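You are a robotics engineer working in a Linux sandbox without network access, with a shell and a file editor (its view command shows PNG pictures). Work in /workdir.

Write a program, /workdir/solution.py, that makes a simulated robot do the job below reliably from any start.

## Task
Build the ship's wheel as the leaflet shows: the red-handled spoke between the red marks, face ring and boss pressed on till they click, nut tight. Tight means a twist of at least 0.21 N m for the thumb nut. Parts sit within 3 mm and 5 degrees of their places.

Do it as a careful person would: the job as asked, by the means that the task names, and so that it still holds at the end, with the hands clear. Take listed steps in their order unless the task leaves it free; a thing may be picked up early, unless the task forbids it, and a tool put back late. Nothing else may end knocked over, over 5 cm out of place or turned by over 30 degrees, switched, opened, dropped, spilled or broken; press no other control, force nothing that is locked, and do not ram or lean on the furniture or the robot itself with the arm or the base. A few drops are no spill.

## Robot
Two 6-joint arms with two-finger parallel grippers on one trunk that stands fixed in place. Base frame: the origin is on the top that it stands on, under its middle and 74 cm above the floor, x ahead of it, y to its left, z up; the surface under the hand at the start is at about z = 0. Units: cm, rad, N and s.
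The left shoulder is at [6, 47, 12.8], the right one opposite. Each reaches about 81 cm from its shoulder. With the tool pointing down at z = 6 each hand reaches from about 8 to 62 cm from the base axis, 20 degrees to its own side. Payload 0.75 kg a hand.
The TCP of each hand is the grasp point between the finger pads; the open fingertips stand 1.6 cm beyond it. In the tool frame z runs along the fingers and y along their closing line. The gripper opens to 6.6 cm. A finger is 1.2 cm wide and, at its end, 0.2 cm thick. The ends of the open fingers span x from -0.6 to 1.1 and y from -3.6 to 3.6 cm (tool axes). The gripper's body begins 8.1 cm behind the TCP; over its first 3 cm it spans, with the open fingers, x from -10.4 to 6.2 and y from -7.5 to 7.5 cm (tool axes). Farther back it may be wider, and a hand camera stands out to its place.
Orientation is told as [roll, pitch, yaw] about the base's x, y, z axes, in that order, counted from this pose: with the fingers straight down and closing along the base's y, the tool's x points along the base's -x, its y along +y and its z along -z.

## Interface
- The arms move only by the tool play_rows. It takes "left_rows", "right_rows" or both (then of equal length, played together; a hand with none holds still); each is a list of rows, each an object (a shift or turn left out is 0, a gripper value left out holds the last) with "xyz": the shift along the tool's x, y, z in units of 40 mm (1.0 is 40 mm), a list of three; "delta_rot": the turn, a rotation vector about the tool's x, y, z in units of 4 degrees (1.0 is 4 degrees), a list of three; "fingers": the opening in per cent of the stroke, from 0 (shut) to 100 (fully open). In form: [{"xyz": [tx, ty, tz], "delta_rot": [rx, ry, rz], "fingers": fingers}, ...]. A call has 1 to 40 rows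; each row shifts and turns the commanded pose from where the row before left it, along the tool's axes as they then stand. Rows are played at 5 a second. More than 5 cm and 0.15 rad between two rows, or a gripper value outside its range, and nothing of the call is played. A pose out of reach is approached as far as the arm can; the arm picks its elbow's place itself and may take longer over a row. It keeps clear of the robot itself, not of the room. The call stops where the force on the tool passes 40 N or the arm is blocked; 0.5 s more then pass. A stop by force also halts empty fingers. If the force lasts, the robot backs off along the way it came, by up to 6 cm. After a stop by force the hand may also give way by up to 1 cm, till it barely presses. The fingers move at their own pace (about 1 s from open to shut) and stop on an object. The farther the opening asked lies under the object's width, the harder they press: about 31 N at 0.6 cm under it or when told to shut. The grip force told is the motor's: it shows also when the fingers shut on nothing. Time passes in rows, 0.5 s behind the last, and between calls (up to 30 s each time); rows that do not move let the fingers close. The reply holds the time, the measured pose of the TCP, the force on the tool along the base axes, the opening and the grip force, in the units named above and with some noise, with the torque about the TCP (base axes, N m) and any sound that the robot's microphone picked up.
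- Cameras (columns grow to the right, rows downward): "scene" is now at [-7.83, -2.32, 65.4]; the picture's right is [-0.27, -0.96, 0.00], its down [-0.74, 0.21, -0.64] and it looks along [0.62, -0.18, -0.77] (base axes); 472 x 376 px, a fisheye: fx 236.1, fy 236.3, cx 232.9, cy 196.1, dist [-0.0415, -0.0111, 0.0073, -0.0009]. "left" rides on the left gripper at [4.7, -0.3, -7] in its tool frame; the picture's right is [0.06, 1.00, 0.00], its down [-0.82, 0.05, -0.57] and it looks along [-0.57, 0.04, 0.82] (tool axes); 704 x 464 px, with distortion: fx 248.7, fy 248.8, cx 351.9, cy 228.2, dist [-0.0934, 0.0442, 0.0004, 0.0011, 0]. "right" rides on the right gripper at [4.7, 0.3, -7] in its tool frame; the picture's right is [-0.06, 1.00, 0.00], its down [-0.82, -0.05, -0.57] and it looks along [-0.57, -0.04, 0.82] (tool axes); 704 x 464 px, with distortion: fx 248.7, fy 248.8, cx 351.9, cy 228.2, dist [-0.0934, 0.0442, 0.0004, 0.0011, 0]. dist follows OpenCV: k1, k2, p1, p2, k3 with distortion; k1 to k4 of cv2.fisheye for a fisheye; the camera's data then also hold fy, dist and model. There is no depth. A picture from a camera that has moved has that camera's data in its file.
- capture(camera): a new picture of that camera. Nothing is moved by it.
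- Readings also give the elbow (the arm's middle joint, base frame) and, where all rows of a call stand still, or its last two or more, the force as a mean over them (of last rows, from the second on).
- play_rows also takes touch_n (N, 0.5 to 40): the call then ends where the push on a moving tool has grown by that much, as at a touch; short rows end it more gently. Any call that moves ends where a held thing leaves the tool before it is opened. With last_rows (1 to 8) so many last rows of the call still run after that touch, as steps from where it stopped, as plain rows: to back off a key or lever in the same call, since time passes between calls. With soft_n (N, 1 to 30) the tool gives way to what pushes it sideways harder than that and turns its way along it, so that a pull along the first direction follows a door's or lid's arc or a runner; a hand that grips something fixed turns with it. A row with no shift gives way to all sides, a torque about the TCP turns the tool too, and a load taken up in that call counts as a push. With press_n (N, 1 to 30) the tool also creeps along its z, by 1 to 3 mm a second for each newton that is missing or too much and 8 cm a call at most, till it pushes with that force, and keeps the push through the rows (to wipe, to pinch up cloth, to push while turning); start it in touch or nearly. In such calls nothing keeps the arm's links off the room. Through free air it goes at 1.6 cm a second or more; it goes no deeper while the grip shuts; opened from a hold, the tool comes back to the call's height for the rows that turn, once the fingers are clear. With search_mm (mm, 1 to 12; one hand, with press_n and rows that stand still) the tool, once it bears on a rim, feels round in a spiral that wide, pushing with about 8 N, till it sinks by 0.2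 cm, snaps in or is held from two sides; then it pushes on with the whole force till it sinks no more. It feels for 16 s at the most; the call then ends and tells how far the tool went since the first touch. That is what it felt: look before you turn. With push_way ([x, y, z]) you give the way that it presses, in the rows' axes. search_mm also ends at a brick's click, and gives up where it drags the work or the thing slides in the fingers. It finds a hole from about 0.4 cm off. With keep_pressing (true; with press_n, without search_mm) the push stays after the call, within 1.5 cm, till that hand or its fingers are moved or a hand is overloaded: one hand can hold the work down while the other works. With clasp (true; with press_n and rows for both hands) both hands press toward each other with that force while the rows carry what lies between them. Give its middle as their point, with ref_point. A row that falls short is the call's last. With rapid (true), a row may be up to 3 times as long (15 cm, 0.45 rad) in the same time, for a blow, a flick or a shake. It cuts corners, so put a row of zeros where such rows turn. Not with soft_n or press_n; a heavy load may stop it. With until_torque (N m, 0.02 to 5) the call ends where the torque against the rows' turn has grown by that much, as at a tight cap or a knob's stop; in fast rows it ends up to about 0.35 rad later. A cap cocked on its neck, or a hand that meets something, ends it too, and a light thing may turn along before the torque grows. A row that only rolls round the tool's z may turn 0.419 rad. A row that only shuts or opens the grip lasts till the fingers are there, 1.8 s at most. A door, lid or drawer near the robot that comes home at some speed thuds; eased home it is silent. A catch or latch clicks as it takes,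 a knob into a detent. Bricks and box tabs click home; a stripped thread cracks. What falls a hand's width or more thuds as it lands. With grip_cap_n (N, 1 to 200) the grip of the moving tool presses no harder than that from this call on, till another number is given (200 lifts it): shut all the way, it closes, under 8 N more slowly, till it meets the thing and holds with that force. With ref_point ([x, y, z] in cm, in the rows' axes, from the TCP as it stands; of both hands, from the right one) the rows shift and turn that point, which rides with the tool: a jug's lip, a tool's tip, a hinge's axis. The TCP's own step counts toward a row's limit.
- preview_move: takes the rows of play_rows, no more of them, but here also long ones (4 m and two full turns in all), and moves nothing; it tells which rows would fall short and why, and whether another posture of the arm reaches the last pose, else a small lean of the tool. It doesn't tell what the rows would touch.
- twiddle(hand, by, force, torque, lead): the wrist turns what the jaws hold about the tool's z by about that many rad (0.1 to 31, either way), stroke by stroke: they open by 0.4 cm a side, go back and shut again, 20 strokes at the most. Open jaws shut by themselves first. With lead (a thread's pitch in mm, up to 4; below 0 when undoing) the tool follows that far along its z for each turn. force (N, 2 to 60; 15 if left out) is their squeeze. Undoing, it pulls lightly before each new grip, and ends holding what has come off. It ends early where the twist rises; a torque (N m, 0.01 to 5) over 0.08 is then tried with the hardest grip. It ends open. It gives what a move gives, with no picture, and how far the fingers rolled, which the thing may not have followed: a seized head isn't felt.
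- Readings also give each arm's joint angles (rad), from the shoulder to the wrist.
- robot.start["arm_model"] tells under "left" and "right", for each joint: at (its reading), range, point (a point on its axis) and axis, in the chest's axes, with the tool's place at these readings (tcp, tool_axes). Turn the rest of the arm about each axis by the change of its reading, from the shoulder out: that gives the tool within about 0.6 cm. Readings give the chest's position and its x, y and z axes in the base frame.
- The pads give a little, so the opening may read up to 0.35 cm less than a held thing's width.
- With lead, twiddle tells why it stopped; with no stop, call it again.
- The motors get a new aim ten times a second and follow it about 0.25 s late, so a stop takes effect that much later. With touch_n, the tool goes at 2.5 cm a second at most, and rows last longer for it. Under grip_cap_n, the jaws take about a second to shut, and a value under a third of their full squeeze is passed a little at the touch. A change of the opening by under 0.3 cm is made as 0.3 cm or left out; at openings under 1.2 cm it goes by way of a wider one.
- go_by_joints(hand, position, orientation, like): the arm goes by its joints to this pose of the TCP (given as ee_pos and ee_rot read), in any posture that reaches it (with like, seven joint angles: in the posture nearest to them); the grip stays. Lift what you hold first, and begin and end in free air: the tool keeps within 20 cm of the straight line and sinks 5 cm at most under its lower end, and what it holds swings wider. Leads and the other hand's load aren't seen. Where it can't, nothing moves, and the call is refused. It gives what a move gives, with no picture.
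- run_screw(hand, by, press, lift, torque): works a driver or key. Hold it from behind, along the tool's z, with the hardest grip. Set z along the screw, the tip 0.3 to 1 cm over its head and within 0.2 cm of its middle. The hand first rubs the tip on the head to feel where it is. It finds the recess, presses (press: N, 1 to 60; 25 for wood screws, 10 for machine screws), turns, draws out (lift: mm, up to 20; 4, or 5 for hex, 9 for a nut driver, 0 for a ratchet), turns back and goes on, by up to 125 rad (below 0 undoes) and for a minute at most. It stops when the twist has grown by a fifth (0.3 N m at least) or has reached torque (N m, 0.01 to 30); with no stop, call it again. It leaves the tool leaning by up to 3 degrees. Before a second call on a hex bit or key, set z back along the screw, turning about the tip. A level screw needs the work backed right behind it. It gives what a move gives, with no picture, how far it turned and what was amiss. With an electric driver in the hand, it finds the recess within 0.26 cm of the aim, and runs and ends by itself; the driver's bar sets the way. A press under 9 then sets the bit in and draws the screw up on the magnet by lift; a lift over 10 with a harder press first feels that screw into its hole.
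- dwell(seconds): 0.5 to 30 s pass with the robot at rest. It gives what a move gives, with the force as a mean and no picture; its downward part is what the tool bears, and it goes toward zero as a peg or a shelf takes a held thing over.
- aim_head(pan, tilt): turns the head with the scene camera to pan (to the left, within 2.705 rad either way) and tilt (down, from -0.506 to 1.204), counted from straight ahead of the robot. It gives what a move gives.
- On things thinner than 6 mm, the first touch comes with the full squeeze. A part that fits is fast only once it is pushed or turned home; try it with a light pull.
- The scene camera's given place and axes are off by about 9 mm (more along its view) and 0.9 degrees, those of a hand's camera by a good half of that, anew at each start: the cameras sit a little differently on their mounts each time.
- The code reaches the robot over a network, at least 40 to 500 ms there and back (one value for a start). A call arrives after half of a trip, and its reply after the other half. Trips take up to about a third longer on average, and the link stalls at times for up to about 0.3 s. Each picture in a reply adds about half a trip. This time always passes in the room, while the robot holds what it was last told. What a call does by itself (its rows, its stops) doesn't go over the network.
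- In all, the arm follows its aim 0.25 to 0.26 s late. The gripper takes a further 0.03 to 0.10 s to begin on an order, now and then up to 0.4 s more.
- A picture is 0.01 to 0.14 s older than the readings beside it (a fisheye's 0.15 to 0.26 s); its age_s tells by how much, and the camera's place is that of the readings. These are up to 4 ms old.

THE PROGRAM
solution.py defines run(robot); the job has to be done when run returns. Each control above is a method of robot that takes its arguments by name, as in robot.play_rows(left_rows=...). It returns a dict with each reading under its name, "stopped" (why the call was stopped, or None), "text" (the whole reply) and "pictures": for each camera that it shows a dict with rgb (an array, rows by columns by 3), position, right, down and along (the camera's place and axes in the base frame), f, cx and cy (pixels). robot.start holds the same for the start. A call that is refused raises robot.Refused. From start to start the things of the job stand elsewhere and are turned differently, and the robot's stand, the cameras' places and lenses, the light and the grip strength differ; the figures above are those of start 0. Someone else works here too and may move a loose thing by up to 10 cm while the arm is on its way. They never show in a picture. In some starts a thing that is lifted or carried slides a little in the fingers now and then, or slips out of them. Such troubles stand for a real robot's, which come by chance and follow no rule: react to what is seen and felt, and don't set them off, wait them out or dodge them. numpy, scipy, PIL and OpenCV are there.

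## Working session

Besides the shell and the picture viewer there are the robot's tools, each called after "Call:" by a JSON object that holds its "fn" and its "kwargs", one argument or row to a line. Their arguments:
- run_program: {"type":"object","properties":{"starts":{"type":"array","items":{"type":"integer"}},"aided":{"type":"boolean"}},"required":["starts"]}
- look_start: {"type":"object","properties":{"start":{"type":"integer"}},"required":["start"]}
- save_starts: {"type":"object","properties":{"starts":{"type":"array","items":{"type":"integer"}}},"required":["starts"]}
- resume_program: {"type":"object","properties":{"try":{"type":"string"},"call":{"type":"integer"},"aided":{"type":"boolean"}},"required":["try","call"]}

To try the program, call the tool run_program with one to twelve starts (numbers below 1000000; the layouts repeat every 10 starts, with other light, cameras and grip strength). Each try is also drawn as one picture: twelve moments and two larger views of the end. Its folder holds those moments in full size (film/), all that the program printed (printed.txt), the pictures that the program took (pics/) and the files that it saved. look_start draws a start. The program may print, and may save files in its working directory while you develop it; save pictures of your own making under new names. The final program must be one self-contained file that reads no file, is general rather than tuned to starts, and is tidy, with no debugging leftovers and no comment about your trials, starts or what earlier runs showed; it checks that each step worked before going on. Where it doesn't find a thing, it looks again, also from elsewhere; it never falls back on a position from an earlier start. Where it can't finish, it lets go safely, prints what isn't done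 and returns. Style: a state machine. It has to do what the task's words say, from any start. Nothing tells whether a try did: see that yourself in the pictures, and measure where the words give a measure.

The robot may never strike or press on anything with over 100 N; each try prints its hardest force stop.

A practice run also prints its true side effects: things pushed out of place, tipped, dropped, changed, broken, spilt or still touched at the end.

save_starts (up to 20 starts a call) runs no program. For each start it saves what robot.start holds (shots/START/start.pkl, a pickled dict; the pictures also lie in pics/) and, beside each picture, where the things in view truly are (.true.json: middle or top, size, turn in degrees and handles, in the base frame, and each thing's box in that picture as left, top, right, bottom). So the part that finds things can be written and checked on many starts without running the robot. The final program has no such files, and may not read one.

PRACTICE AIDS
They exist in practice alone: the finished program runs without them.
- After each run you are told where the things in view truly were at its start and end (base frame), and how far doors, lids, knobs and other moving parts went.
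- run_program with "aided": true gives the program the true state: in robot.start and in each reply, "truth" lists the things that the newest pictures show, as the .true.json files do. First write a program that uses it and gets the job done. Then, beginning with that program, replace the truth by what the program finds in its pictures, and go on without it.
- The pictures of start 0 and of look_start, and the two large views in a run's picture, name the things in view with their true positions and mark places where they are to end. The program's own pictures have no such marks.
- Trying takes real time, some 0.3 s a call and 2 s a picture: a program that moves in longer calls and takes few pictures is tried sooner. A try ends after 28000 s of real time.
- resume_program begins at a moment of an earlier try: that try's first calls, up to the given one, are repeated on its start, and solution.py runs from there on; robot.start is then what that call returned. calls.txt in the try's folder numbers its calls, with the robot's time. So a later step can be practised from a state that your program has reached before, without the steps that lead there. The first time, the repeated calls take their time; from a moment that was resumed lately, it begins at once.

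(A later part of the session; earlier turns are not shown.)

Call:
{"fn": "run_program", "kwargs": {
  "starts": [6100,6211,6322,6433,6544,6655,6766,6877,6988,7099,7202,7310]
}}

```text
start 6100: the program ran to its end; ended at 1092 s after 922 calls; force stops 0; side effects: none; picture: runs/058_start6100/film.png
truly, at the start (base frame, cm): wheel back middle [21.1, -0.9, 3.1], turned 152.0 degrees; red handled spoke middle [30.1, 30.9, 2.3], turned -87.0 degrees; spoke middle [30.3, 27.1, 2.3], turned -87.0 degrees; spoke middle [30.5, 23.3, 2.3], turned -87.0 degrees; spoke middle [29.2, 49.8, 2.3], turned -87.0 degrees; spoke middle [29.4, 46.0, 2.3], turned -87.0 degrees; spoke middle [29.5, 42.3, 2.3], turned -87.0 degrees; spoke middle [29.7, 38.5, 2.3], turned -87.0 degrees; spoke middle [29.9, 34.7, 2.3], turned -87.0 degrees; hub plate middle [28.6, -31.7, 1.4], turned -88.0 degrees; face ring middle [27.1, -30.9, 2.2], turned 16.0 degrees; thumb nut middle [33.8, -47.0, 1.4], turned -88.0 degrees; red boss middle [24.9, -49.0, 1.8], turned 179.0 degrees; wheel parts board middle [28.8, -35.7, 0.8], turned -88.0 degrees; leaflet middle [55.0, -2.3, 13.3], turned -91.0 degrees; wheel parts board middle [29.3, 36.6, 1.3], turned -87.0 degrees
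truly, at the end (base frame, cm): wheel back middle [21.1, -1.0, 3.1], turned 152.0 degrees; red handled spoke middle [17.4, -7.9, 2.6], turned 152.0 degrees; spoke middle [18.8, 6.5, 2.6], turned 17.0 degrees; spoke middle [14.2, 2.8, 2.6], turned 62.0 degrees; spoke middle [23.3, -8.5, 2.6], turned -163.0 degrees; spoke middle [28.0, -4.7, 2.6], turned -119.0 degrees; spoke middle [28.6, 1.3, 2.6], turned -73.0 degrees; spoke middle [24.8, 6.0, 2.6], turned -28.0 degrees; spoke middle [13.5, -3.3, 2.6], turned 106.0 degrees; hub plate middle [21.1, -1.0, 3.9], turned -77.0 degrees; face ring middle [21.1, -1.0, 4.0], turned -29.0 degrees; red boss middle [21.1, -1.0, 6.3], turned 161.0 degrees; wheel parts board middle [28.8, -35.7, 0.8], turned -88.0 degrees; wheel parts board middle [29.3, 36.6, 1.3], turned -87.0 degrees; leaflet middle [55.0, -2.3, 13.3], turned -91.0 degrees
truly, parts that move: left small pail handle turns from 0 (shut) to 266 (open) degrees: -0 at the start, -0 to -0 on the way, -0 at the end
Setback with the hub plate: a move was stopped: stopped in row 5 (right hand): the held thing left the tool; the commanded pose is now the measured one.
The wheel is built.

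start 6211: the program ran to its end; ended at 1042 s after 882 calls; force stops 0; side effects: none; picture: runs/058_start6211/film.png
truly, at the start (base frame, cm): wheel back middle [24.8, 1.0, 3.1], turned 76.0 degrees; red handled spoke middle [37.0, 30.9, 2.3], turned -91.0 degrees; spoke middle [37.0, 27.1, 2.3], turned -91.0 degrees; spoke middle [36.9, 23.3, 2.3], turned -91.0 degrees; spoke middle [37.4, 49.9, 2.3], turned -91.0 degrees; spoke middle [37.3, 46.1, 2.3], turned -91.0 degrees; spoke middle [37.3, 42.3, 2.3], turned -91.0 degrees; spoke middle [37.2, 38.5, 2.3], turned -91.0 degrees; spoke middle [37.1, 34.7, 2.3], turned -91.0 degrees; hub plate middle [31.7, -29.7, 1.4], turned -92.0 degrees; face ring middle [31.7, -29.7, 2.2], turned -92.0 degrees; thumb nut middle [35.6, -46.4, 1.4], turned 76.0 degrees; red boss middle [28.2, -45.6, 1.8], turned -32.0 degrees; wheel parts board middle [36.6, 36.7, 1.3], turned -91.0 degrees; wheel parts board middle [31.6, -33.7, 0.8], turned -92.0 degrees; leaflet middle [58.9, -8.4, 13.3], turned -86.0 degrees
truly, at the end (base frame, cm): wheel back middle [24.8, 0.9, 3.1], turned 76.0 degrees; red handled spoke middle [17.1, 2.9, 2.6], turned 76.0 degrees; spoke middle [26.6, 8.6, 2.6], turned -14.0 degrees; spoke middle [20.7, 7.7, 2.6], turned 32.0 degrees; spoke middle [31.5, 5.0, 2.6], turned -59.0 degrees; spoke middle [22.9, -6.7, 2.6], turned 166.0 degrees; spoke middle [18.1, -3.1, 2.6], turned 122.0 degrees; spoke middle [28.9, -5.8, 2.6], turned -148.0 degrees; spoke middle [32.5, -0.9, 2.6], turned -103.0 degrees; hub plate middle [24.8, 0.9, 3.9], turned -73.0 degrees; face ring middle [24.8, 0.9, 4.0], turned -104.0 degrees; thumb nut middle [24.8, 0.9, 4.8], turned 76.0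 degrees; red boss middle [24.8, 0.9, 6.3], turned -15.0 degrees; wheel parts board middle [31.6, -33.7, 0.8], turned -92.0 degrees; wheel parts board middle [36.6, 36.7, 1.3], turned -91.0 degrees; leaflet middle [58.9, -8.4, 13.3], turned -86.0 degrees
truly, parts that move: left small pail handle turns from 0 (shut) to 266 (open) degrees: -0 at the start, -0 to -0 on the way, -0 at the end
The wheel is built.

start 6322: the program ran to its end; ended at 1308 s after 1055 calls; force stops 0; side effects: none; picture: runs/058_start6322/film.png
truly, at the start (base frame, cm): wheel back middle [29.7, 1.7, 3.1], turned -31.0 degrees; red handled spoke middle [35.9, 30.9, 2.3], turned -93.0 degrees; spoke middle [35.7, 27.1, 2.3], turned -93.0 degrees; spoke middle [35.5, 23.3, 2.3], turned -93.0 degrees; spoke middle [36.9, 49.9, 2.3], turned -93.0 degrees; spoke middle [36.7, 46.1, 2.3], turned -93.0 degrees; spoke middle [36.5, 42.3, 2.3], turned -93.0 degrees; spoke middle [36.3, 38.5, 2.3], turned -93.0 degrees; spoke middle [36.1, 34.7, 2.3], turned -93.0 degrees; hub plate middle [29.5, -29.3, 1.4], turned -76.0 degrees; face ring middle [29.5, -29.3, 2.2], turned -76.0 degrees; thumb nut middle [37.7, -43.3, 1.4], turned -76.0 degrees; red boss middle [29.0, -45.5, 1.8], turned -76.0 degrees; wheel parts board middle [30.5, -33.2, 0.8], turned -76.0 degrees; wheel parts board middle [35.6, 36.7, 1.3], turned -93.0 degrees; leaflet middle [60.4, 3.5, 13.3], turned -91.0 degrees
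truly, at the end (base frame, cm): wheel back middle [29.0, 3.1, 3.1], turned -37.0 degrees; red handled spoke middle [33.8, 9.3, 2.6], turned -37.0 degrees; spoke middle [35.2, -1.7, 2.6], turned -127.0 degrees; spoke middle [30.0, -4.8, 2.6], turned -173.0 degrees; spoke middle [36.7, 4.1, 2.6], turned -82.0 degrees; spoke middle [21.3, 2.1, 2.6], turned 97.0 degrees; spoke middle [22.8, 7.8, 2.6], turned 52.0 degrees; spoke middle [27.9, 10.9, 2.6], turned 9.0 degrees; spoke middle [24.1, -3.1, 2.6], turned 142.0 degrees; hub plate middle [28.9, 3.1, 3.9], turned -55.0 degrees; face ring middle [29.0, 3.1, 4.0], turned -38.0 degrees; thumb nut middle [29.0, 3.1, 4.8], turned -114.0 degrees; red boss middle [29.0, 3.1, 6.3], turned -83.0 degrees; wheel parts board middle [30.5, -33.2, 0.8], turned -76.0 degrees; wheel parts board middle [35.7, 36.7, 1.3], turned -93.0 degrees
truly, parts that move: left small pail handle turns from 0 (shut) to 266 (open) degrees: -0 at the start, -0 to -0 on the way, -0 at the end
Setback with the face ring: it can't be made out in the fingers.
Setback with the face ring: it can't be made out in the fingers.
Setback with the face ring: it can't be made out in the fingers.
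The wheel is built.

start 6433: the program ran to its end; ended at 1216 s after 893 calls; force stops 0; side effects: none; picture: runs/058_start6433/film.png
truly, at the start (base frame, cm): wheel back middle [24.2, 0.2, 3.1], turned 138.0 degrees; red handled spoke middle [34.7, 27.6, 2.3], turned -81.0 degrees; spoke middle [35.2, 23.8, 2.3], turned -81.0 degrees; spoke middle [35.8, 20.0, 2.3], turned -81.0 degrees; spoke middle [31.8, 46.3, 2.3], turned -81.0 degrees; spoke middle [32.4, 42.6, 2.3], turned -81.0 degrees; spoke middle [33.0, 38.8, 2.3], turned -81.0 degrees; spoke middle [33.5, 35.1, 2.3], turned -81.0 degrees; spoke middle [34.1, 31.3, 2.3], turned -81.0 degrees; hub plate middle [20.1, -49.1, 1.4], turned 93.0 degrees; face ring middle [30.7, -27.6, 2.2], turned 91.0 degrees; thumb nut middle [35.2, -46.1, 1.4], turned -92.0 degrees; red boss middle [26.2, -45.8, 1.8], turned -92.0 degrees; wheel parts board middle [31.1, -34.5, 0.8], turned -92.0 degrees; leaflet middle [61.2, 8.3, 13.3], turned -91.0 degrees; wheel parts board middle [33.3, 33.2, 1.3], turned -81.0 degrees
truly, at the end (base frame, cm): wheel back middle [24.2, 0.0, 3.1], turned 138.0 degrees; red handled spoke middle [18.9, -5.8, 2.6], turned 138.0 degrees; spoke middle [18.4, 5.3, 2.6], turned 48.0 degrees; spoke middle [16.2, -0.4, 2.6], turned 93.0 degrees; spoke middle [24.6, -7.9, 2.6], turned -177.0 degrees; spoke middle [30.0, -5.2, 2.6], turned -132.0 degrees; spoke middle [32.0, 0.4, 2.6], turned -87.0 degrees; spoke middle [29.5, 5.8, 2.6], turned -42.0 degrees; spoke middle [23.8, 7.8, 2.6], turned 3.0 degrees; hub plate middle [24.2, -0.1, 3.9], turned 117.0 degrees; face ring middle [24.2, 0.0, 4.0], turned 48.0 degrees; thumb nut middle [24.2, 0.0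, 4.8], turned -90.0 degrees; red boss middle [24.2, 0.0, 6.3], turned -53.0 degrees; wheel parts board middle [31.1, -34.5, 0.8], turned -92.0 degrees; wheel parts board middle [33.3, 33.2, 1.3], turned -81.0 degrees; leaflet middle [61.2, 8.3, 13.3], turned -91.0 degrees
truly, parts that move: left small pail handle turns from 0 (shut) to 266 (open) degrees: -0 at the start, -0 to -0 on the way, -0 at the end
The wheel is built.

start 6544: the program ran to its end; ended at 1025 s after 897 calls; force stops 0; side effects: none; picture: runs/058_start6544/film.png
truly, at the start (base frame, cm): wheel back middle [25.2, 8.2, 3.1], turned 86.0 degrees; red handled spoke middle [30.3, 31.1, 2.3], turned -90.0 degrees; spoke middle [30.3, 27.3, 2.3], turned -90.0 degrees; spoke middle [30.3, 23.5, 2.3], turned -90.0 degrees; spoke middle [30.4, 50.1, 2.3], turned -90.0 degrees; spoke middle [30.4, 46.3, 2.3], turned -90.0 degrees; spoke middle [30.4, 42.5, 2.3], turned -90.0 degrees; spoke middle [30.3, 38.7, 2.3], turned -90.0 degrees; spoke middle [30.3, 34.9, 2.3], turned -90.0 degrees; hub plate middle [32.1, -21.4, 1.4], turned -82.0 degrees; face ring middle [32.1, -21.4, 2.2], turned -82.0 degrees; thumb nut middle [39.6, -38.9, 1.4], turned 140.0 degrees; red boss middle [32.0, -38.7, 1.8], turned 98.0 degrees; wheel parts board middle [32.7, -25.3, 0.8], turned -82.0 degrees; leaflet middle [60.3, 5.8, 13.3], turned -93.0 degrees; wheel parts board middle [29.8, 36.9, 1.3], turned -90.0 degrees
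truly, at the end (base frame, cm): wheel back middle [25.1, 8.3, 3.1], turned 86.0 degrees; red handled spoke middle [17.2, 8.9, 2.6], turned 86.0 degrees; spoke middle [19.8, 14.3, 2.6], turned 41.0 degrees; spoke middle [25.6, 16.2, 2.6], turned -4.0 degrees; spoke middle [19.1, 3.2, 2.6], turned 131.0 degrees; spoke middle [24.4, 0.5, 2.6], turned 176.0 degrees; spoke middle [30.2, 2.4, 2.6], turned -139.0 degrees; spoke middle [32.8, 7.7, 2.6], turned -94.0 degrees; spoke middle [31.0, 13.5, 2.6], turned -49.0 degrees; hub plate middle [25.1, 8.4, 3.9], turned -24.0 degrees; face ring middle [25.1, 8.3, 4.0], turned -94.0 degrees; thumb nut middle [25.1, 8.3, 4.8], turned 107.0 degrees; red boss middle [25.1, 8.3, 6.3], turned 156.0 degrees; wheel parts board middle [29.8, 36.8, 1.3], turned -90.0 degrees; wheel parts board middle [32.7, -25.3, 0.8], turned -82.0 degrees; leaflet middle [60.3, 5.8, 13.3], turned -93.0 degrees
The wheel is built.

start 6655: the program ran to its end; ended at 1189 s after 906 calls; force stops 0; side effects: none; picture: runs/058_start6655/film.png
truly, at the start (base frame, cm): wheel back middle [29.9, -0.3, 3.1], turned 161.0 degrees; red handled spoke middle [35.7, 29.0, 2.3], turned -98.0 degrees; spoke middle [35.2, 25.3, 2.3], turned -98.0 degrees; spoke middle [34.7, 21.5, 2.3], turned -98.0 degrees; spoke middle [38.2, 47.9, 2.3], turned -98.0 degrees; spoke middle [37.7, 44.1, 2.3], turned -98.0 degrees; spoke middle [37.2, 40.3, 2.3], turned -98.0 degrees; spoke middle [36.7, 36.6, 2.3], turned -98.0 degrees; spoke middle [36.2, 32.8, 2.3], turned -98.0 degrees; hub plate middle [41.1, -17.8, 1.2], turned 7.0 degrees; face ring middle [28.1, -32.5, 2.2], turned -178.0 degrees; thumb nut middle [34.6, -45.0, 1.4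], turned -86.0 degrees; red boss middle [25.6, -45.6, 1.8], turned -86.0 degrees; wheel parts board middle [29.4, -33.8, 0.8], turned -86.0 degrees; leaflet middle [61.0, 1.5, 13.3], turned -90.0 degrees; wheel parts board middle [35.9, 34.9, 1.3], turned -98.0 degrees
truly, at the end (base frame, cm): wheel back middle [29.8, -0.4, 3.1], turned 161.0 degrees; red handled spoke middle [27.4, -7.9, 2.6], turned 161.0 degrees; spoke middle [22.4, 2.1, 2.6], turned 71.0 degrees; spoke middle [26.4, 6.7, 2.6], turned 26.0 degrees; spoke middle [37.3, -2.9, 2.6], turned -109.0 degrees; spoke middle [33.4, -7.5, 2.6], turned -154.0 degrees; spoke middle [36.9, 3.1, 2.6], turned -64.0 degrees; spoke middle [32.4, 7.1, 2.6], turned -19.0 degrees; spoke middle [22.8, -3.9, 2.6], turned 116.0 degrees; hub plate middle [29.8, -0.4, 3.9], turned -11.0 degrees; face ring middle [29.8, -0.4, 4.0], turned 161.0 degrees; thumb nut middle [29.8, -0.4, 4.8], turned -103.0 degrees; red boss middle [29.8, -0.4, 6.3], turned -62.0 degrees; wheel parts board middle [29.4, -33.8, 0.8], turned -86.0 degrees; wheel parts board middle [35.9, 34.8, 1.3], turned -98.0 degrees
truly, parts that move: left small pail handle turns from 0 (shut) to 266 (open) degrees: -0 at the start, -0 to -0 on the way, -0 at the end
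The wheel is built.

start 6766: the program ran to its end; ended at 1125 s after 980 calls; force stops 0; side effects: none; picture: runs/058_start6766/film.png
truly, at the start (base frame, cm): wheel back middle [34.9, 1.8, 3.1], turned 157.0 degrees; red handled spoke middle [32.9, 30.3, 2.3], turned -89.0 degrees; spoke middle [32.9, 26.5, 2.3], turned -89.0 degrees; spoke middle [33.0, 22.7, 2.3], turned -89.0 degrees; spoke middle [32.7, 49.3, 2.3], turned -89.0 degrees; spoke middle [32.7, 45.5, 2.3], turned -89.0 degrees; spoke middle [32.8, 41.7, 2.3], turned -89.0 degrees; spoke middle [32.8, 37.9, 2.3], turned -89.0 degrees; spoke middle [32.9, 34.1, 2.3], turned -89.0 degrees; hub plate middle [31.0, -31.2, 1.4], turned -94.0 degrees; face ring middle [29.9, -28.4, 2.2], turned 170.0 degrees; thumb nut middle [34.5, -46.9, 1.4], turned -94.0 degrees; red boss middle [25.5, -46.3, 1.8], turned -94.0 degrees; leaflet middle [59.5, -1.5, 13.3], turned -90.0 degrees; wheel parts board middle [32.3, 36.1, 1.3], turned -89.0 degrees; wheel parts board middle [30.8, -35.1, 0.8], turned -94.0 degrees
truly, at the end (base frame, cm): wheel back middle [34.7, 1.5, 3.1], turned 157.0 degrees; red handled spoke middle [31.7, -5.7, 2.6], turned 158.0 degrees; spoke middle [31.8, 8.9, 2.6], turned 22.0 degrees; spoke middle [27.4, -1.5, 2.6], turned 112.0 degrees; spoke middle [37.6, -5.7, 2.6], turned -158.0 degrees; spoke middle [41.9, -1.5, 2.6], turned -113.0 degrees; spoke middle [41.9, 4.5, 2.6], turned -68.0 degrees; spoke middle [37.8, 8.7, 2.6], turned -23.0 degrees; spoke middle [27.5, 4.6, 2.6], turned 67.0 degrees; hub plate middle [34.8, 1.5, 3.9], turned -87.0 degrees; face ring middle [34.7, 1.5, 4.0], turned 157.0 degrees; thumb nut middle [34.7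, 1.5, 4.8], turned -89.0 degrees; red boss middle [34.7, 1.5, 6.3], turned -88.0 degrees; wheel parts board middle [30.8, -35.1, 0.8], turned -94.0 degrees; wheel parts board middle [32.3, 36.0, 1.3], turned -89.0 degrees; leaflet middle [59.5, -1.5, 13.3], turned -90.0 degrees
truly, parts that move: left small pail handle turns from 0 (shut) to 266 (open) degrees: -0 at the start, -0 to -0 on the way, -0 at the end
Setback with the thumb nut: it is not in the fingers.
The wheel is built.

start 6877: the program ran to its end; ended at 1284 s after 919 calls; force stops 0; side effects: none; picture: runs/058_start6877/film.png
truly, at the start (base frame, cm): wheel back middle [26.4, 1.6, 3.1], turned -19.0 degrees; red handled spoke middle [27.7, 32.4, 2.3], turned -98.0 degrees; spoke middle [27.2, 28.6, 2.3], turned -98.0 degrees; spoke middle [26.6, 24.9, 2.3], turned -98.0 degrees; spoke middle [30.4, 51.2, 2.3], turned -98.0 degrees; spoke middle [29.9, 47.4, 2.3], turned -98.0 degrees; spoke middle [29.3, 43.7, 2.3], turned -98.0 degrees; spoke middle [28.8, 39.9, 2.3], turned -98.0 degrees; spoke middle [28.3, 36.2, 2.3], turned -98.0 degrees; hub plate middle [23.7, -44.7, 1.4], turned 66.0 degrees; face ring middle [34.4, -27.2, 2.2], turned -87.0 degrees; thumb nut middle [39.7, -42.4, 1.4], turned -87.0 degrees; red boss middle [32.1, -41.2, 1.8], turned -132.0 degrees; wheel parts board middle [34.6, -31.2, 0.8], turned -87.0 degrees; leaflet middle [60.1, 1.2, 13.3], turned -91.0 degrees; wheel parts board middle [28.0, 38.2, 1.3], turned -98.0 degrees
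truly, at the end (base frame, cm): wheel back middle [26.4, 1.6, 3.1], turned -19.0 degrees; red handled spoke middle [28.9, 9.0, 2.6], turned -19.0 degrees; spoke middle [33.8, -0.9, 2.6], turned -108.0 degrees; spoke middle [33.4, 5.1, 2.6], turned -64.0 degrees; spoke middle [19.4, -2.0, 2.6], turned 116.0 degrees; spoke middle [18.9, 4.1, 2.6], turned 71.0 degrees; spoke middle [23.0, 8.6, 2.6], turned 26.0 degrees; spoke middle [23.9, -5.8, 2.6], turned 162.0 degrees; spoke middle [29.9, -5.4, 2.6], turned -154.0 degrees; hub plate middle [26.5, 1.7, 3.9], turned 77.0 degrees; face ring middle [26.4, 1.6, 4.0], turned -19.0 degrees; thumb nut middle [26.4, 1.6, 4.8], turned -133.0 degrees; red boss middle [26.4, 1.6, 6.3], turned -121.0 degrees; wheel parts board middle [28.0, 38.1, 1.3], turned -98.0 degrees; wheel parts board middle [34.6, -31.2, 0.8], turned -87.0 degrees
truly, parts that move: left small pail handle turns from 0 (shut) to 266 (open) degrees: -0 at the start, -0 to -0 on the way, -0 at the end
The wheel is built.

start 6988: the program ran to its end; ended at 1285 s after 990 calls; force stops 0; side effects: none; picture: runs/058_start6988/film.png
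truly, at the start (base frame, cm): wheel back middle [32.4, 2.8, 3.1], turned -35.0 degrees; red handled spoke middle [30.0, 30.1, 2.3], turned -100.0 degrees; spoke middle [29.4, 26.3, 2.3], turned -100.0 degrees; spoke middle [28.7, 22.6, 2.3], turned -100.0 degrees; spoke middle [33.4, 48.8, 2.3], turned -100.0 degrees; spoke middle [32.7, 45.0, 2.3], turned -100.0 degrees; spoke middle [32.0, 41.3, 2.3], turned -100.0 degrees; spoke middle [31.4, 37.5, 2.3], turned -100.0 degrees; spoke middle [30.7, 33.8, 2.3], turned -100.0 degrees; hub plate middle [30.9, -33.2, 1.4], turned -88.0 degrees; face ring middle [30.1, -28.7, 2.2], turned 74.0 degrees; thumb nut middle [35.9, -48.6, 1.4], turned -88.0 degrees; red boss middle [26.3, -47.2, 1.8], turned -174.0 degrees; wheel parts board middle [31.0, -37.2, 0.8], turned -88.0 degrees; leaflet middle [59.4, 2.6, 13.3], turned -94.0 degrees; wheel parts board middle [30.5, 35.9, 1.3], turned -100.0 degrees
truly, at the end (base frame, cm): wheel back middle [32.2, 2.8, 3.1], turned -36.0 degrees; red handled spoke middle [36.8, 9.3, 2.6], turned -35.0 degrees; spoke middle [40.0, 4.2, 2.6], turned -80.0 degrees; spoke middle [38.6, -1.7, 2.6], turned -125.0 degrees; spoke middle [31.0, 10.6, 2.6], turned 9.0 degrees; spoke middle [25.8, 7.4, 2.6], turned 54.0 degrees; spoke middle [24.5, 1.5, 2.6], turned 100.0 degrees; spoke middle [27.7, -3.6, 2.6], turned 145.0 degrees; spoke middle [33.5, -4.9, 2.6], turned -170.0 degrees; hub plate middle [32.1, 2.9, 3.9], turned -51.0 degrees; face ring middle [32.2, 2.8, 4.0], turned 54.0 degrees; thumb nut middle [32.2, 2.8, 4.8], turned -54.0 degrees; red boss middle [32.2, 2.8, 6.3], turned 90.0 degrees; wheel parts board middle [31.0, -37.2, 0.8], turned -88.0 degrees; wheel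 parts board middle [30.5, 35.9, 1.3], turned -100.0 degrees; leaflet middle [59.4, 2.6, 13.3], turned -94.0 degrees
truly, parts that move: left small pail handle turns from 0 (shut) to 266 (open) degrees: -0 at the start, -0 to -0 on the way, -0 at the end
The wheel is built.

start 7099: the program ran to its end; ended at 1282 s after 949 calls; force stops 0; side effects: none; picture: runs/058_start7099/film.png
truly, at the start (base frame, cm): wheel back middle [25.5, 0.2, 3.1], turned 33.0 degrees; red handled spoke middle [29.8, 32.6, 2.3], turned -102.0 degrees; spoke middle [29.0, 28.8, 2.3], turned -102.0 degrees; spoke middle [28.2, 25.1, 2.3], turned -102.0 degrees; spoke middle [33.7, 51.1, 2.3], turned -102.0 degrees; spoke middle [32.9, 47.4, 2.3], turned -102.0 degrees; spoke middle [32.2, 43.7, 2.3], turned -102.0 degrees; spoke middle [31.4, 40.0, 2.3], turned -102.0 degrees; spoke middle [30.6, 36.3, 2.3], turned -102.0 degrees; hub plate middle [29.2, -32.1, 1.4], turned -89.0 degrees; face ring middle [28.7, -33.0, 2.2], turned -3.0 degrees; thumb nut middle [34.0, -47.6, 1.4], turned -89.0 degrees; red boss middle [25.0, -47.7, 1.8], turned -89.0 degrees; leaflet middle [59.9, 7.2, 13.3], turned -87.0 degrees; wheel parts board middle [29.3, -36.1, 0.8], turned -89.0 degrees; wheel parts board middle [30.4, 38.3, 1.3], turned -102.0 degrees
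truly, at the end (base frame, cm): wheel back middle [25.5, 0.1, 3.1], turned 33.0 degrees; red handled spoke middle [21.2, 6.6, 2.6], turned 33.0 degrees; spoke middle [32.1, 4.4, 2.6], turned -57.0 degrees; spoke middle [27.1, 7.8, 2.6], turned -12.0 degrees; spoke middle [29.8, -6.5, 2.6], turned -147.0 degrees; spoke middle [23.9, -7.5, 2.6], turned 168.0 degrees; spoke middle [18.9, -4.1, 2.6], turned 123.0 degrees; spoke middle [17.7, 1.7, 2.6], turned 78.0 degrees; spoke middle [33.1, -1.5, 2.6], turned -102.0 degrees; hub plate middle [25.5, 0.1, 3.9], turned -85.0 degrees; face ring middle [25.5, 0.1, 4.0], turned -57.0 degrees; red boss middle [25.5, 0.1, 6.3], turned -86.0 degrees; wheel parts board middle [29.3, -36.1, 0.8], turned -89.0 degrees; wheel parts board middle [30.4, 38.3, 1.3], turned -102.0 degrees; leaflet middle [59.9, 7.2, 13.3], turned -87.0 degrees
truly, parts that move: left small pail handle turns from 0 (shut) to 266 (open) degrees: -0 at the start, -0 to -0 on the way, -0 at the end
Setback with the spoke: it isn't seen in its place.
The wheel is built.

start 7202: the program ran to its end; ended at 1369 s after 940 calls; force stops 0; side effects: none; picture: runs/058_start7202/film.png
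truly, at the start (base frame, cm): wheel back middle [29.7, 1.7, 3.1], turned -31.0 degrees; red handled spoke middle [35.9, 30.9, 2.3], turned -93.0 degrees; spoke middle [35.7, 27.1, 2.3], turned -93.0 degrees; spoke middle [35.5, 23.3, 2.3], turned -93.0 degrees; spoke middle [36.9, 49.9, 2.3], turned -93.0 degrees; spoke middle [36.7, 46.1, 2.3], turned -93.0 degrees; spoke middle [36.5, 42.3, 2.3], turned -93.0 degrees; spoke middle [36.3, 38.5, 2.3], turned -93.0 degrees; spoke middle [36.1, 34.7, 2.3], turned -93.0 degrees; hub plate middle [29.5, -29.3, 1.4], turned -76.0 degrees; face ring middle [29.5, -29.3, 2.2], turned -76.0 degrees; thumb nut middle [37.7, -43.3, 1.4], turned -76.0 degrees; red boss middle [29.0, -45.5, 1.8], turned -76.0 degrees; wheel parts board middle [30.5, -33.2, 0.8], turned -76.0 degrees; leaflet middle [60.4, 3.5, 13.3], turned -91.0 degrees; wheel parts board middle [35.6, 36.7, 1.3], turned -93.0 degrees
truly, at the end (base frame, cm): wheel back middle [29.6, 1.7, 3.1], turned -31.0 degrees; red handled spoke middle [33.6, 8.4, 2.6], turned -31.0 degrees; spoke middle [37.2, 3.5, 2.6], turned -76.0 degrees; spoke middle [36.3, -2.4, 2.6], turned -121.0 degrees; spoke middle [25.5, -5.1, 2.6], turned 149.0 degrees; spoke middle [22.9, 5.7, 2.6], turned 59.0 degrees; spoke middle [27.8, 9.3, 2.6], turned 14.0 degrees; spoke middle [22.1, -0.2, 2.6], turned 104.0 degrees; spoke middle [31.6, -6.0, 2.6], turned -166.0 degrees; hub plate middle [29.6, 1.7, 3.9], turned -79.0 degrees; face ring middle [29.6, 1.7, 4.0], turned -121.0 degrees; thumb nut middle [29.6, 1.7, 4.8], turned -108.0 degrees; red boss middle [29.6, 1.7, 6.3], turned -76.0 degrees; wheel parts board middle [30.5, -33.2, 0.8], turned -76.0 degrees; wheel parts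 board middle [35.6, 36.7, 1.3], turned -93.0 degrees; leaflet middle [60.4, 3.5, 13.3], turned -91.0 degrees
truly, parts that move: left small pail handle turns from 0 (shut) to 266 (open) degrees: -0 at the start, -0 to -0 on the way, -0 at the end
The wheel is built.

start 7310: the program ran to its end; ended at 1303 s after 1021 calls; force stops 0; side effects: none; picture: runs/058_start7310/film.png
truly, at the start (base frame, cm): wheel back middle [21.1, -0.9, 3.1], turned 152.0 degrees; red handled spoke middle [30.1, 30.9, 2.3], turned -87.0 degrees; spoke middle [30.3, 27.1, 2.3], turned -87.0 degrees; spoke middle [30.5, 23.3, 2.3], turned -87.0 degrees; spoke middle [29.2, 49.8, 2.3], turned -87.0 degrees; spoke middle [29.4, 46.0, 2.3], turned -87.0 degrees; spoke middle [29.5, 42.3, 2.3], turned -87.0 degrees; spoke middle [29.7, 38.5, 2.3], turned -87.0 degrees; spoke middle [29.9, 34.7, 2.3], turned -87.0 degrees; hub plate middle [28.6, -31.7, 1.4], turned -88.0 degrees; face ring middle [27.1, -30.9, 2.2], turned 16.0 degrees; thumb nut middle [33.8, -47.0, 1.4], turned -88.0 degrees; red boss middle [24.9, -49.0, 1.8], turned 179.0 degrees; leaflet middle [55.0, -2.3, 13.3], turned -91.0 degrees; wheel parts board middle [28.8, -35.7, 0.8], turned -88.0 degrees; wheel parts board middle [29.3, 36.6, 1.3], turned -87.0 degrees
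truly, at the end (base frame, cm): wheel back middle [20.8, -1.6, 3.1], turned 151.0 degrees; red handled spoke middle [17.0, -8.5, 2.6], turned 151.0 degrees; spoke middle [18.6, 6.1, 2.6], turned 16.0 degrees; spoke middle [13.2, -3.7, 2.6], turned 106.0 degrees; spoke middle [24.5, 5.3, 2.6], turned -29.0 degrees; spoke middle [27.6, -5.3, 2.6], turned -118.0 degrees; spoke middle [23.0, -9.1, 2.6], turned -164.0 degrees; spoke middle [28.3, 0.7, 2.6], turned -73.0 degrees; spoke middle [13.9, 2.2, 2.6], turned 61.0 degrees; hub plate middle [20.8, -1.7, 3.9], turned -55.0 degrees; face ring middle [20.8, -1.6, 4.0], turned -29.0 degrees; thumb nut middle [20.8, -1.6, 4.8], turned -114.0 degrees; red boss middle [20.8, -1.6, 6.3], turned -179.0 degrees; wheel parts board middle [28.8, -35.7, 0.8], turned -88.0 degrees; wheel parts board middle [29.3, 36.5, 1.3], turned -87.0 degrees; leaflet middle [55.0, -2.3, 13.3], turned -91.0 degrees
truly, parts that move: left small pail handle turns from 0 (shut) to 266 (open) degrees: -0 at the start, -0 to -0 on the way, -0 at the end
The wheel is built.
```

```bash
cd /workdir && cmp solution.py runs/058_start6100/solution.py && echo same && cat > /tmp/mont.py <<'EOF'
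import cv2, glob, numpy as np, sys, os
def sheet(rows, name, w=352, h=232):
    out = []
    for files in rows:
        r = []
        for f in files:
            im = cv2.resize(cv2.imread(f), (w, h)); cv2.putText(im, f.split('start')[1].replace('/pics/', ' ')[:-4], (4, 14), 0, .45, (0, 255, 255), 1); r.append(im)
        out.append(np.hstack(r))
    cv2.imwrite(name, np.vstack(out))
def pics(s): return sorted(glob.glob(f'runs/058_start{s}/pics/*.png'), key=lambda f: int(os.path.basename(f).split('_')[0]))
sheet([[pics(s)[i] for i in (-10, -9, -8, -2, -1)] for s in (6100, 7099)], 'tmp/m.png')
for s in (6100, 7099, 6766, 6322):
    calls = ''.join({'play_rows': 'p', 'go_by_joints': 'g', 'capture': 'C'}.get(l.split()[3], '?') for l in open(f'runs/058_start{s}/calls.txt') if len(l.split()) > 3)
    print(s, len(pics(s)), calls[-400:])
p = pics(6322); print([os.path.basename(f) for f in p[-62:-28]])
sheet([p[i:i + 6] for i in range(len(p) - 60, len(p) - 30, 6)], 'tmp/n.png', 282, 186)
EOF
python3 /tmp/mont.py
```

```text
same
6100 122 pggCgpgggpCgggggggpggpgpggCgggggpgggCgggCggCgggCgpgggCpgggpgggggpgpggggggpppggggggpggggpggCgpggpgpggCpgpggCpgpggCgpgggpCgggggggpggggggpggpgpgggpggCgpggCpgpggCgpgggpCgggggggpggggggpggCggCggCgggCggggCgpgggCpgggpggCgpgggpCgggggggpggggggpggCggCggCgggCgpgggCpgpggCggpppgppCggpppgppCpppgppCpppgppCpppgppCpppgppCpppgppCggpppgppCggppppCpppppppgpgggCpgpggCgpgggpCggCgggggggpgggggggpggCgggCgggCpppgpgggCggggpgg
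7099 125 gpggCgpgggpCgggggggpggpgpggCggggggpgggCgggCgggCgpgggCpgggpgggggpgpggggggpppggggggpggggpggCgpggpgpggCpgpggCpgpggCgpgggpCgggggggpggggggpggCggCggCgggCggggCgpgggCpgggpggCgpgggpCgggggggpggggggpggCggCggCggCgggCgpgggCpgpggCggpppgppCpppgppCpppgppCpppgppCggpppgppCggggpppgppCpppgppCpppgppCggggggppppCpppppppppppgppCggggggppppCpppppppppppppgpgggCpgpggCgpgggpCggCgggggggpgggggggpggCgggCggCggCggCpppgpgggCggggpgg
6766 122 ggggpgpgggggpppggggggpggggpggCgpggpgpggCgpgggpCgggggggpggggggpggCggCgggCggggCgpgggCpgggpggCgpgggpCggggggggpggggggpggCggCggCgggCgpgggCpgpggCggggpppgppCggggggpppgppCggggpppgppCpppgppCggggggpppgppCggggpppgppCpppgppCggpppgppCggggggppppCppppppppppgppCggppppCppppppppppppppgppCggppppCpppppppppgppCggpggpggggpggggpggCpgpgggCggppppCppppppppppgpgggCpgpggCgpgggpCggCggggggggpgggggggpggCgggCgggCpppgpgggCggggpgg
6322 132 ggggggppgggggpggCpgpggCgpggCgpgggpCgggggggpggpgpggCgggggpgggCgggCggCgggCgpgggCpgggpgggggpgpggggggpppggggggpggggpggCgpggpgpggCgpgggpCgggggggpggggggpggCgggCggCgggCggggCgpgggCpgggpggCgpgggpCgggggggpggggggpggCggCgggCgpgggCggggpggpgpggCggpppgppCggggpppgppCpppgppCggggpppgppCpppgppCpppgppCpppgppCpppgppCppppCppppppppppgppCggppppCppppppgpgggCggggpggpgpggCgpgggpCggCgggggggpggggggpggCgggCgggCpppgpgggCggggpgg
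['544_left.png', '548_left.png', '552_left.png', '558_left.png', '573_right.png', '579_right.png', '585_right.png', '591_right.png', '596_right.png', '604_right.png', '620_left.png', '631_left.png', '642_left.png', '652_left.png', '688_right.png', '693_right.png', '699_right.png', '726_right.png', '732_right.png', '737_right.png', '745_right.png', '761_left.png', '771_left.png', '775_left.png', '778_left.png', '782_left.png', '789_left.png', '826_left.png', '837_right.png', '844_right.png', '862_right.png', '866_right.png', '869_right.png', '874_right.png']
```

View /workdir/tmp/m.png

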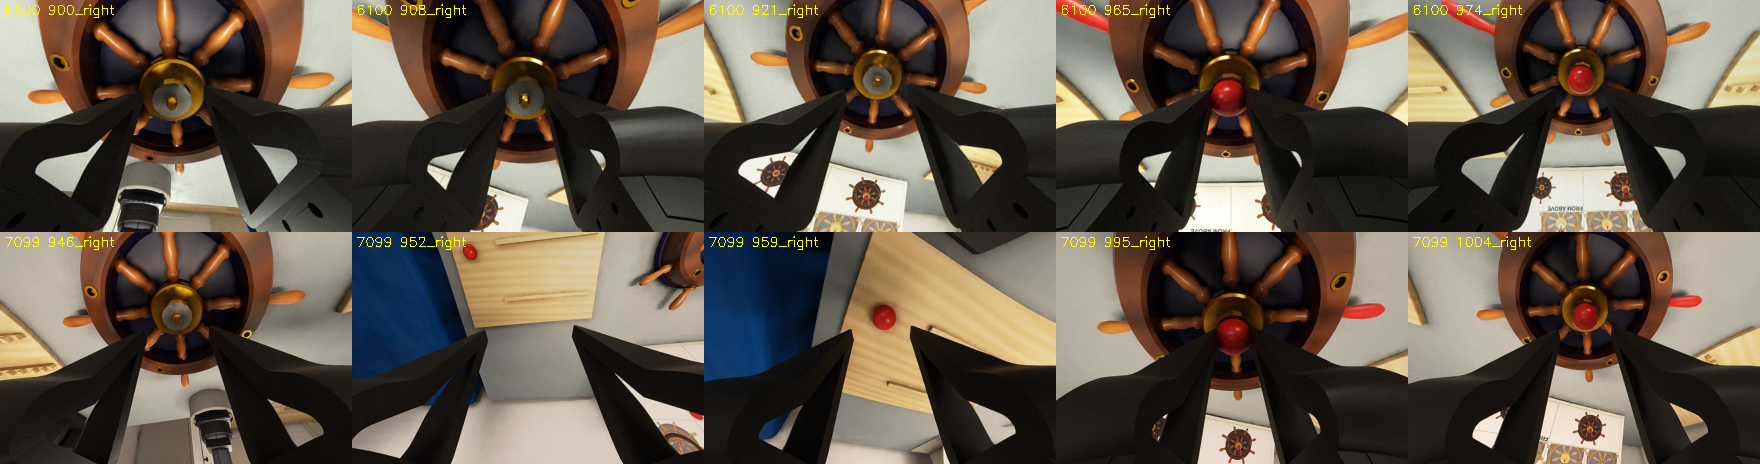

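View /workdir/tmp/n.png

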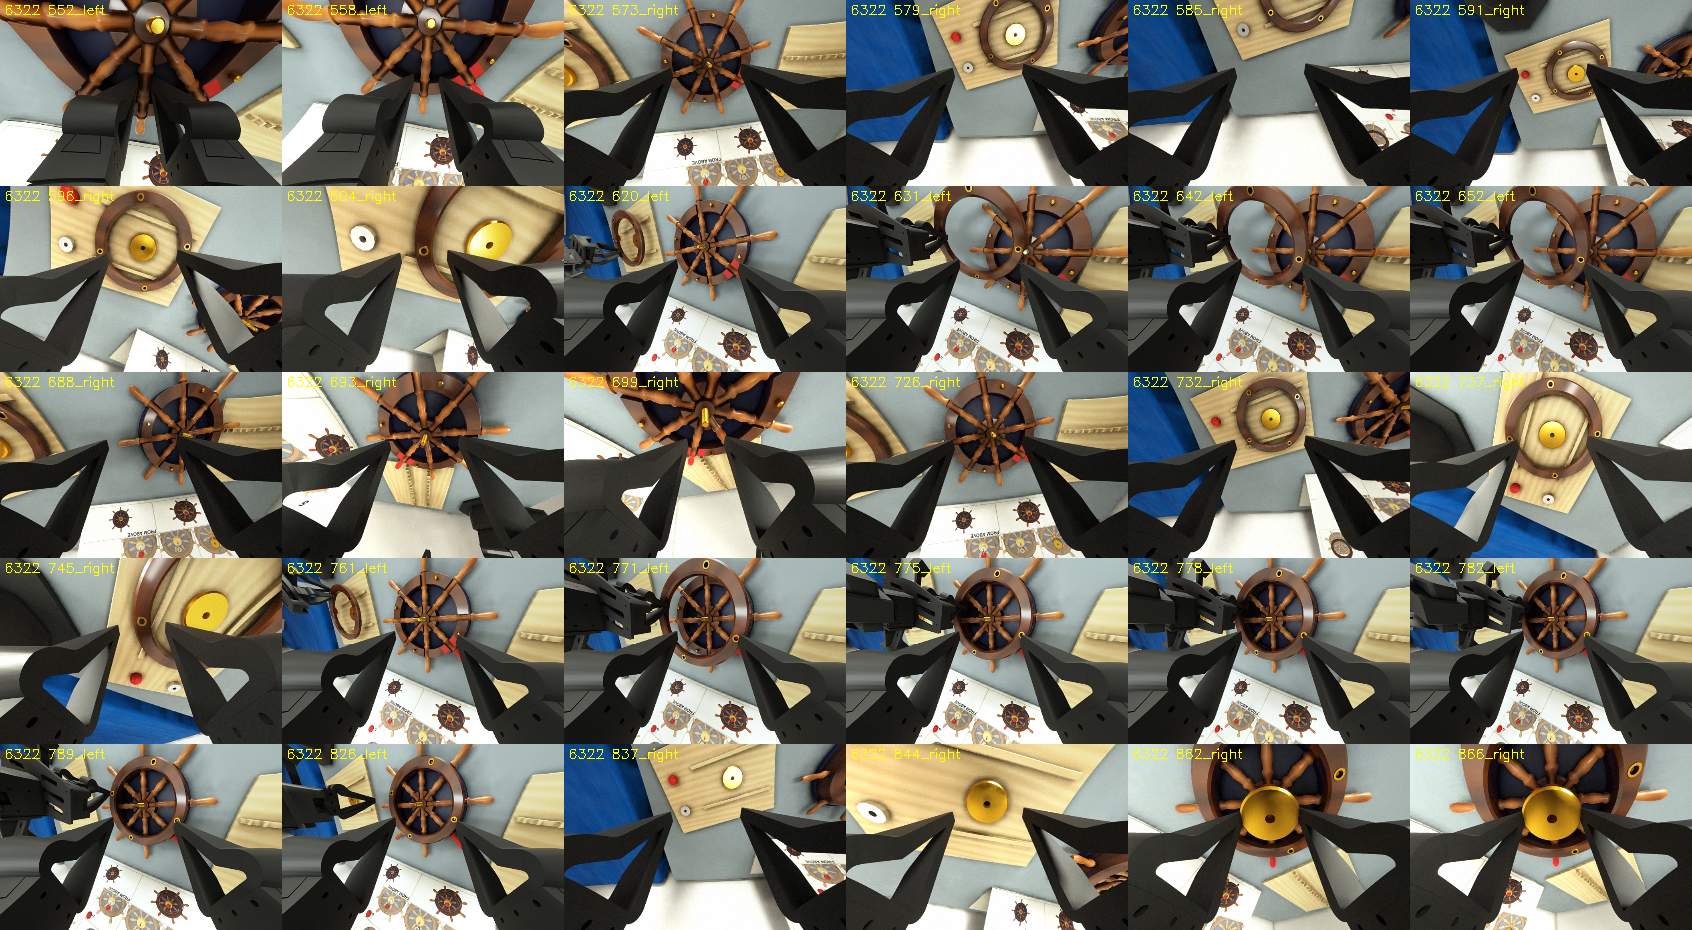

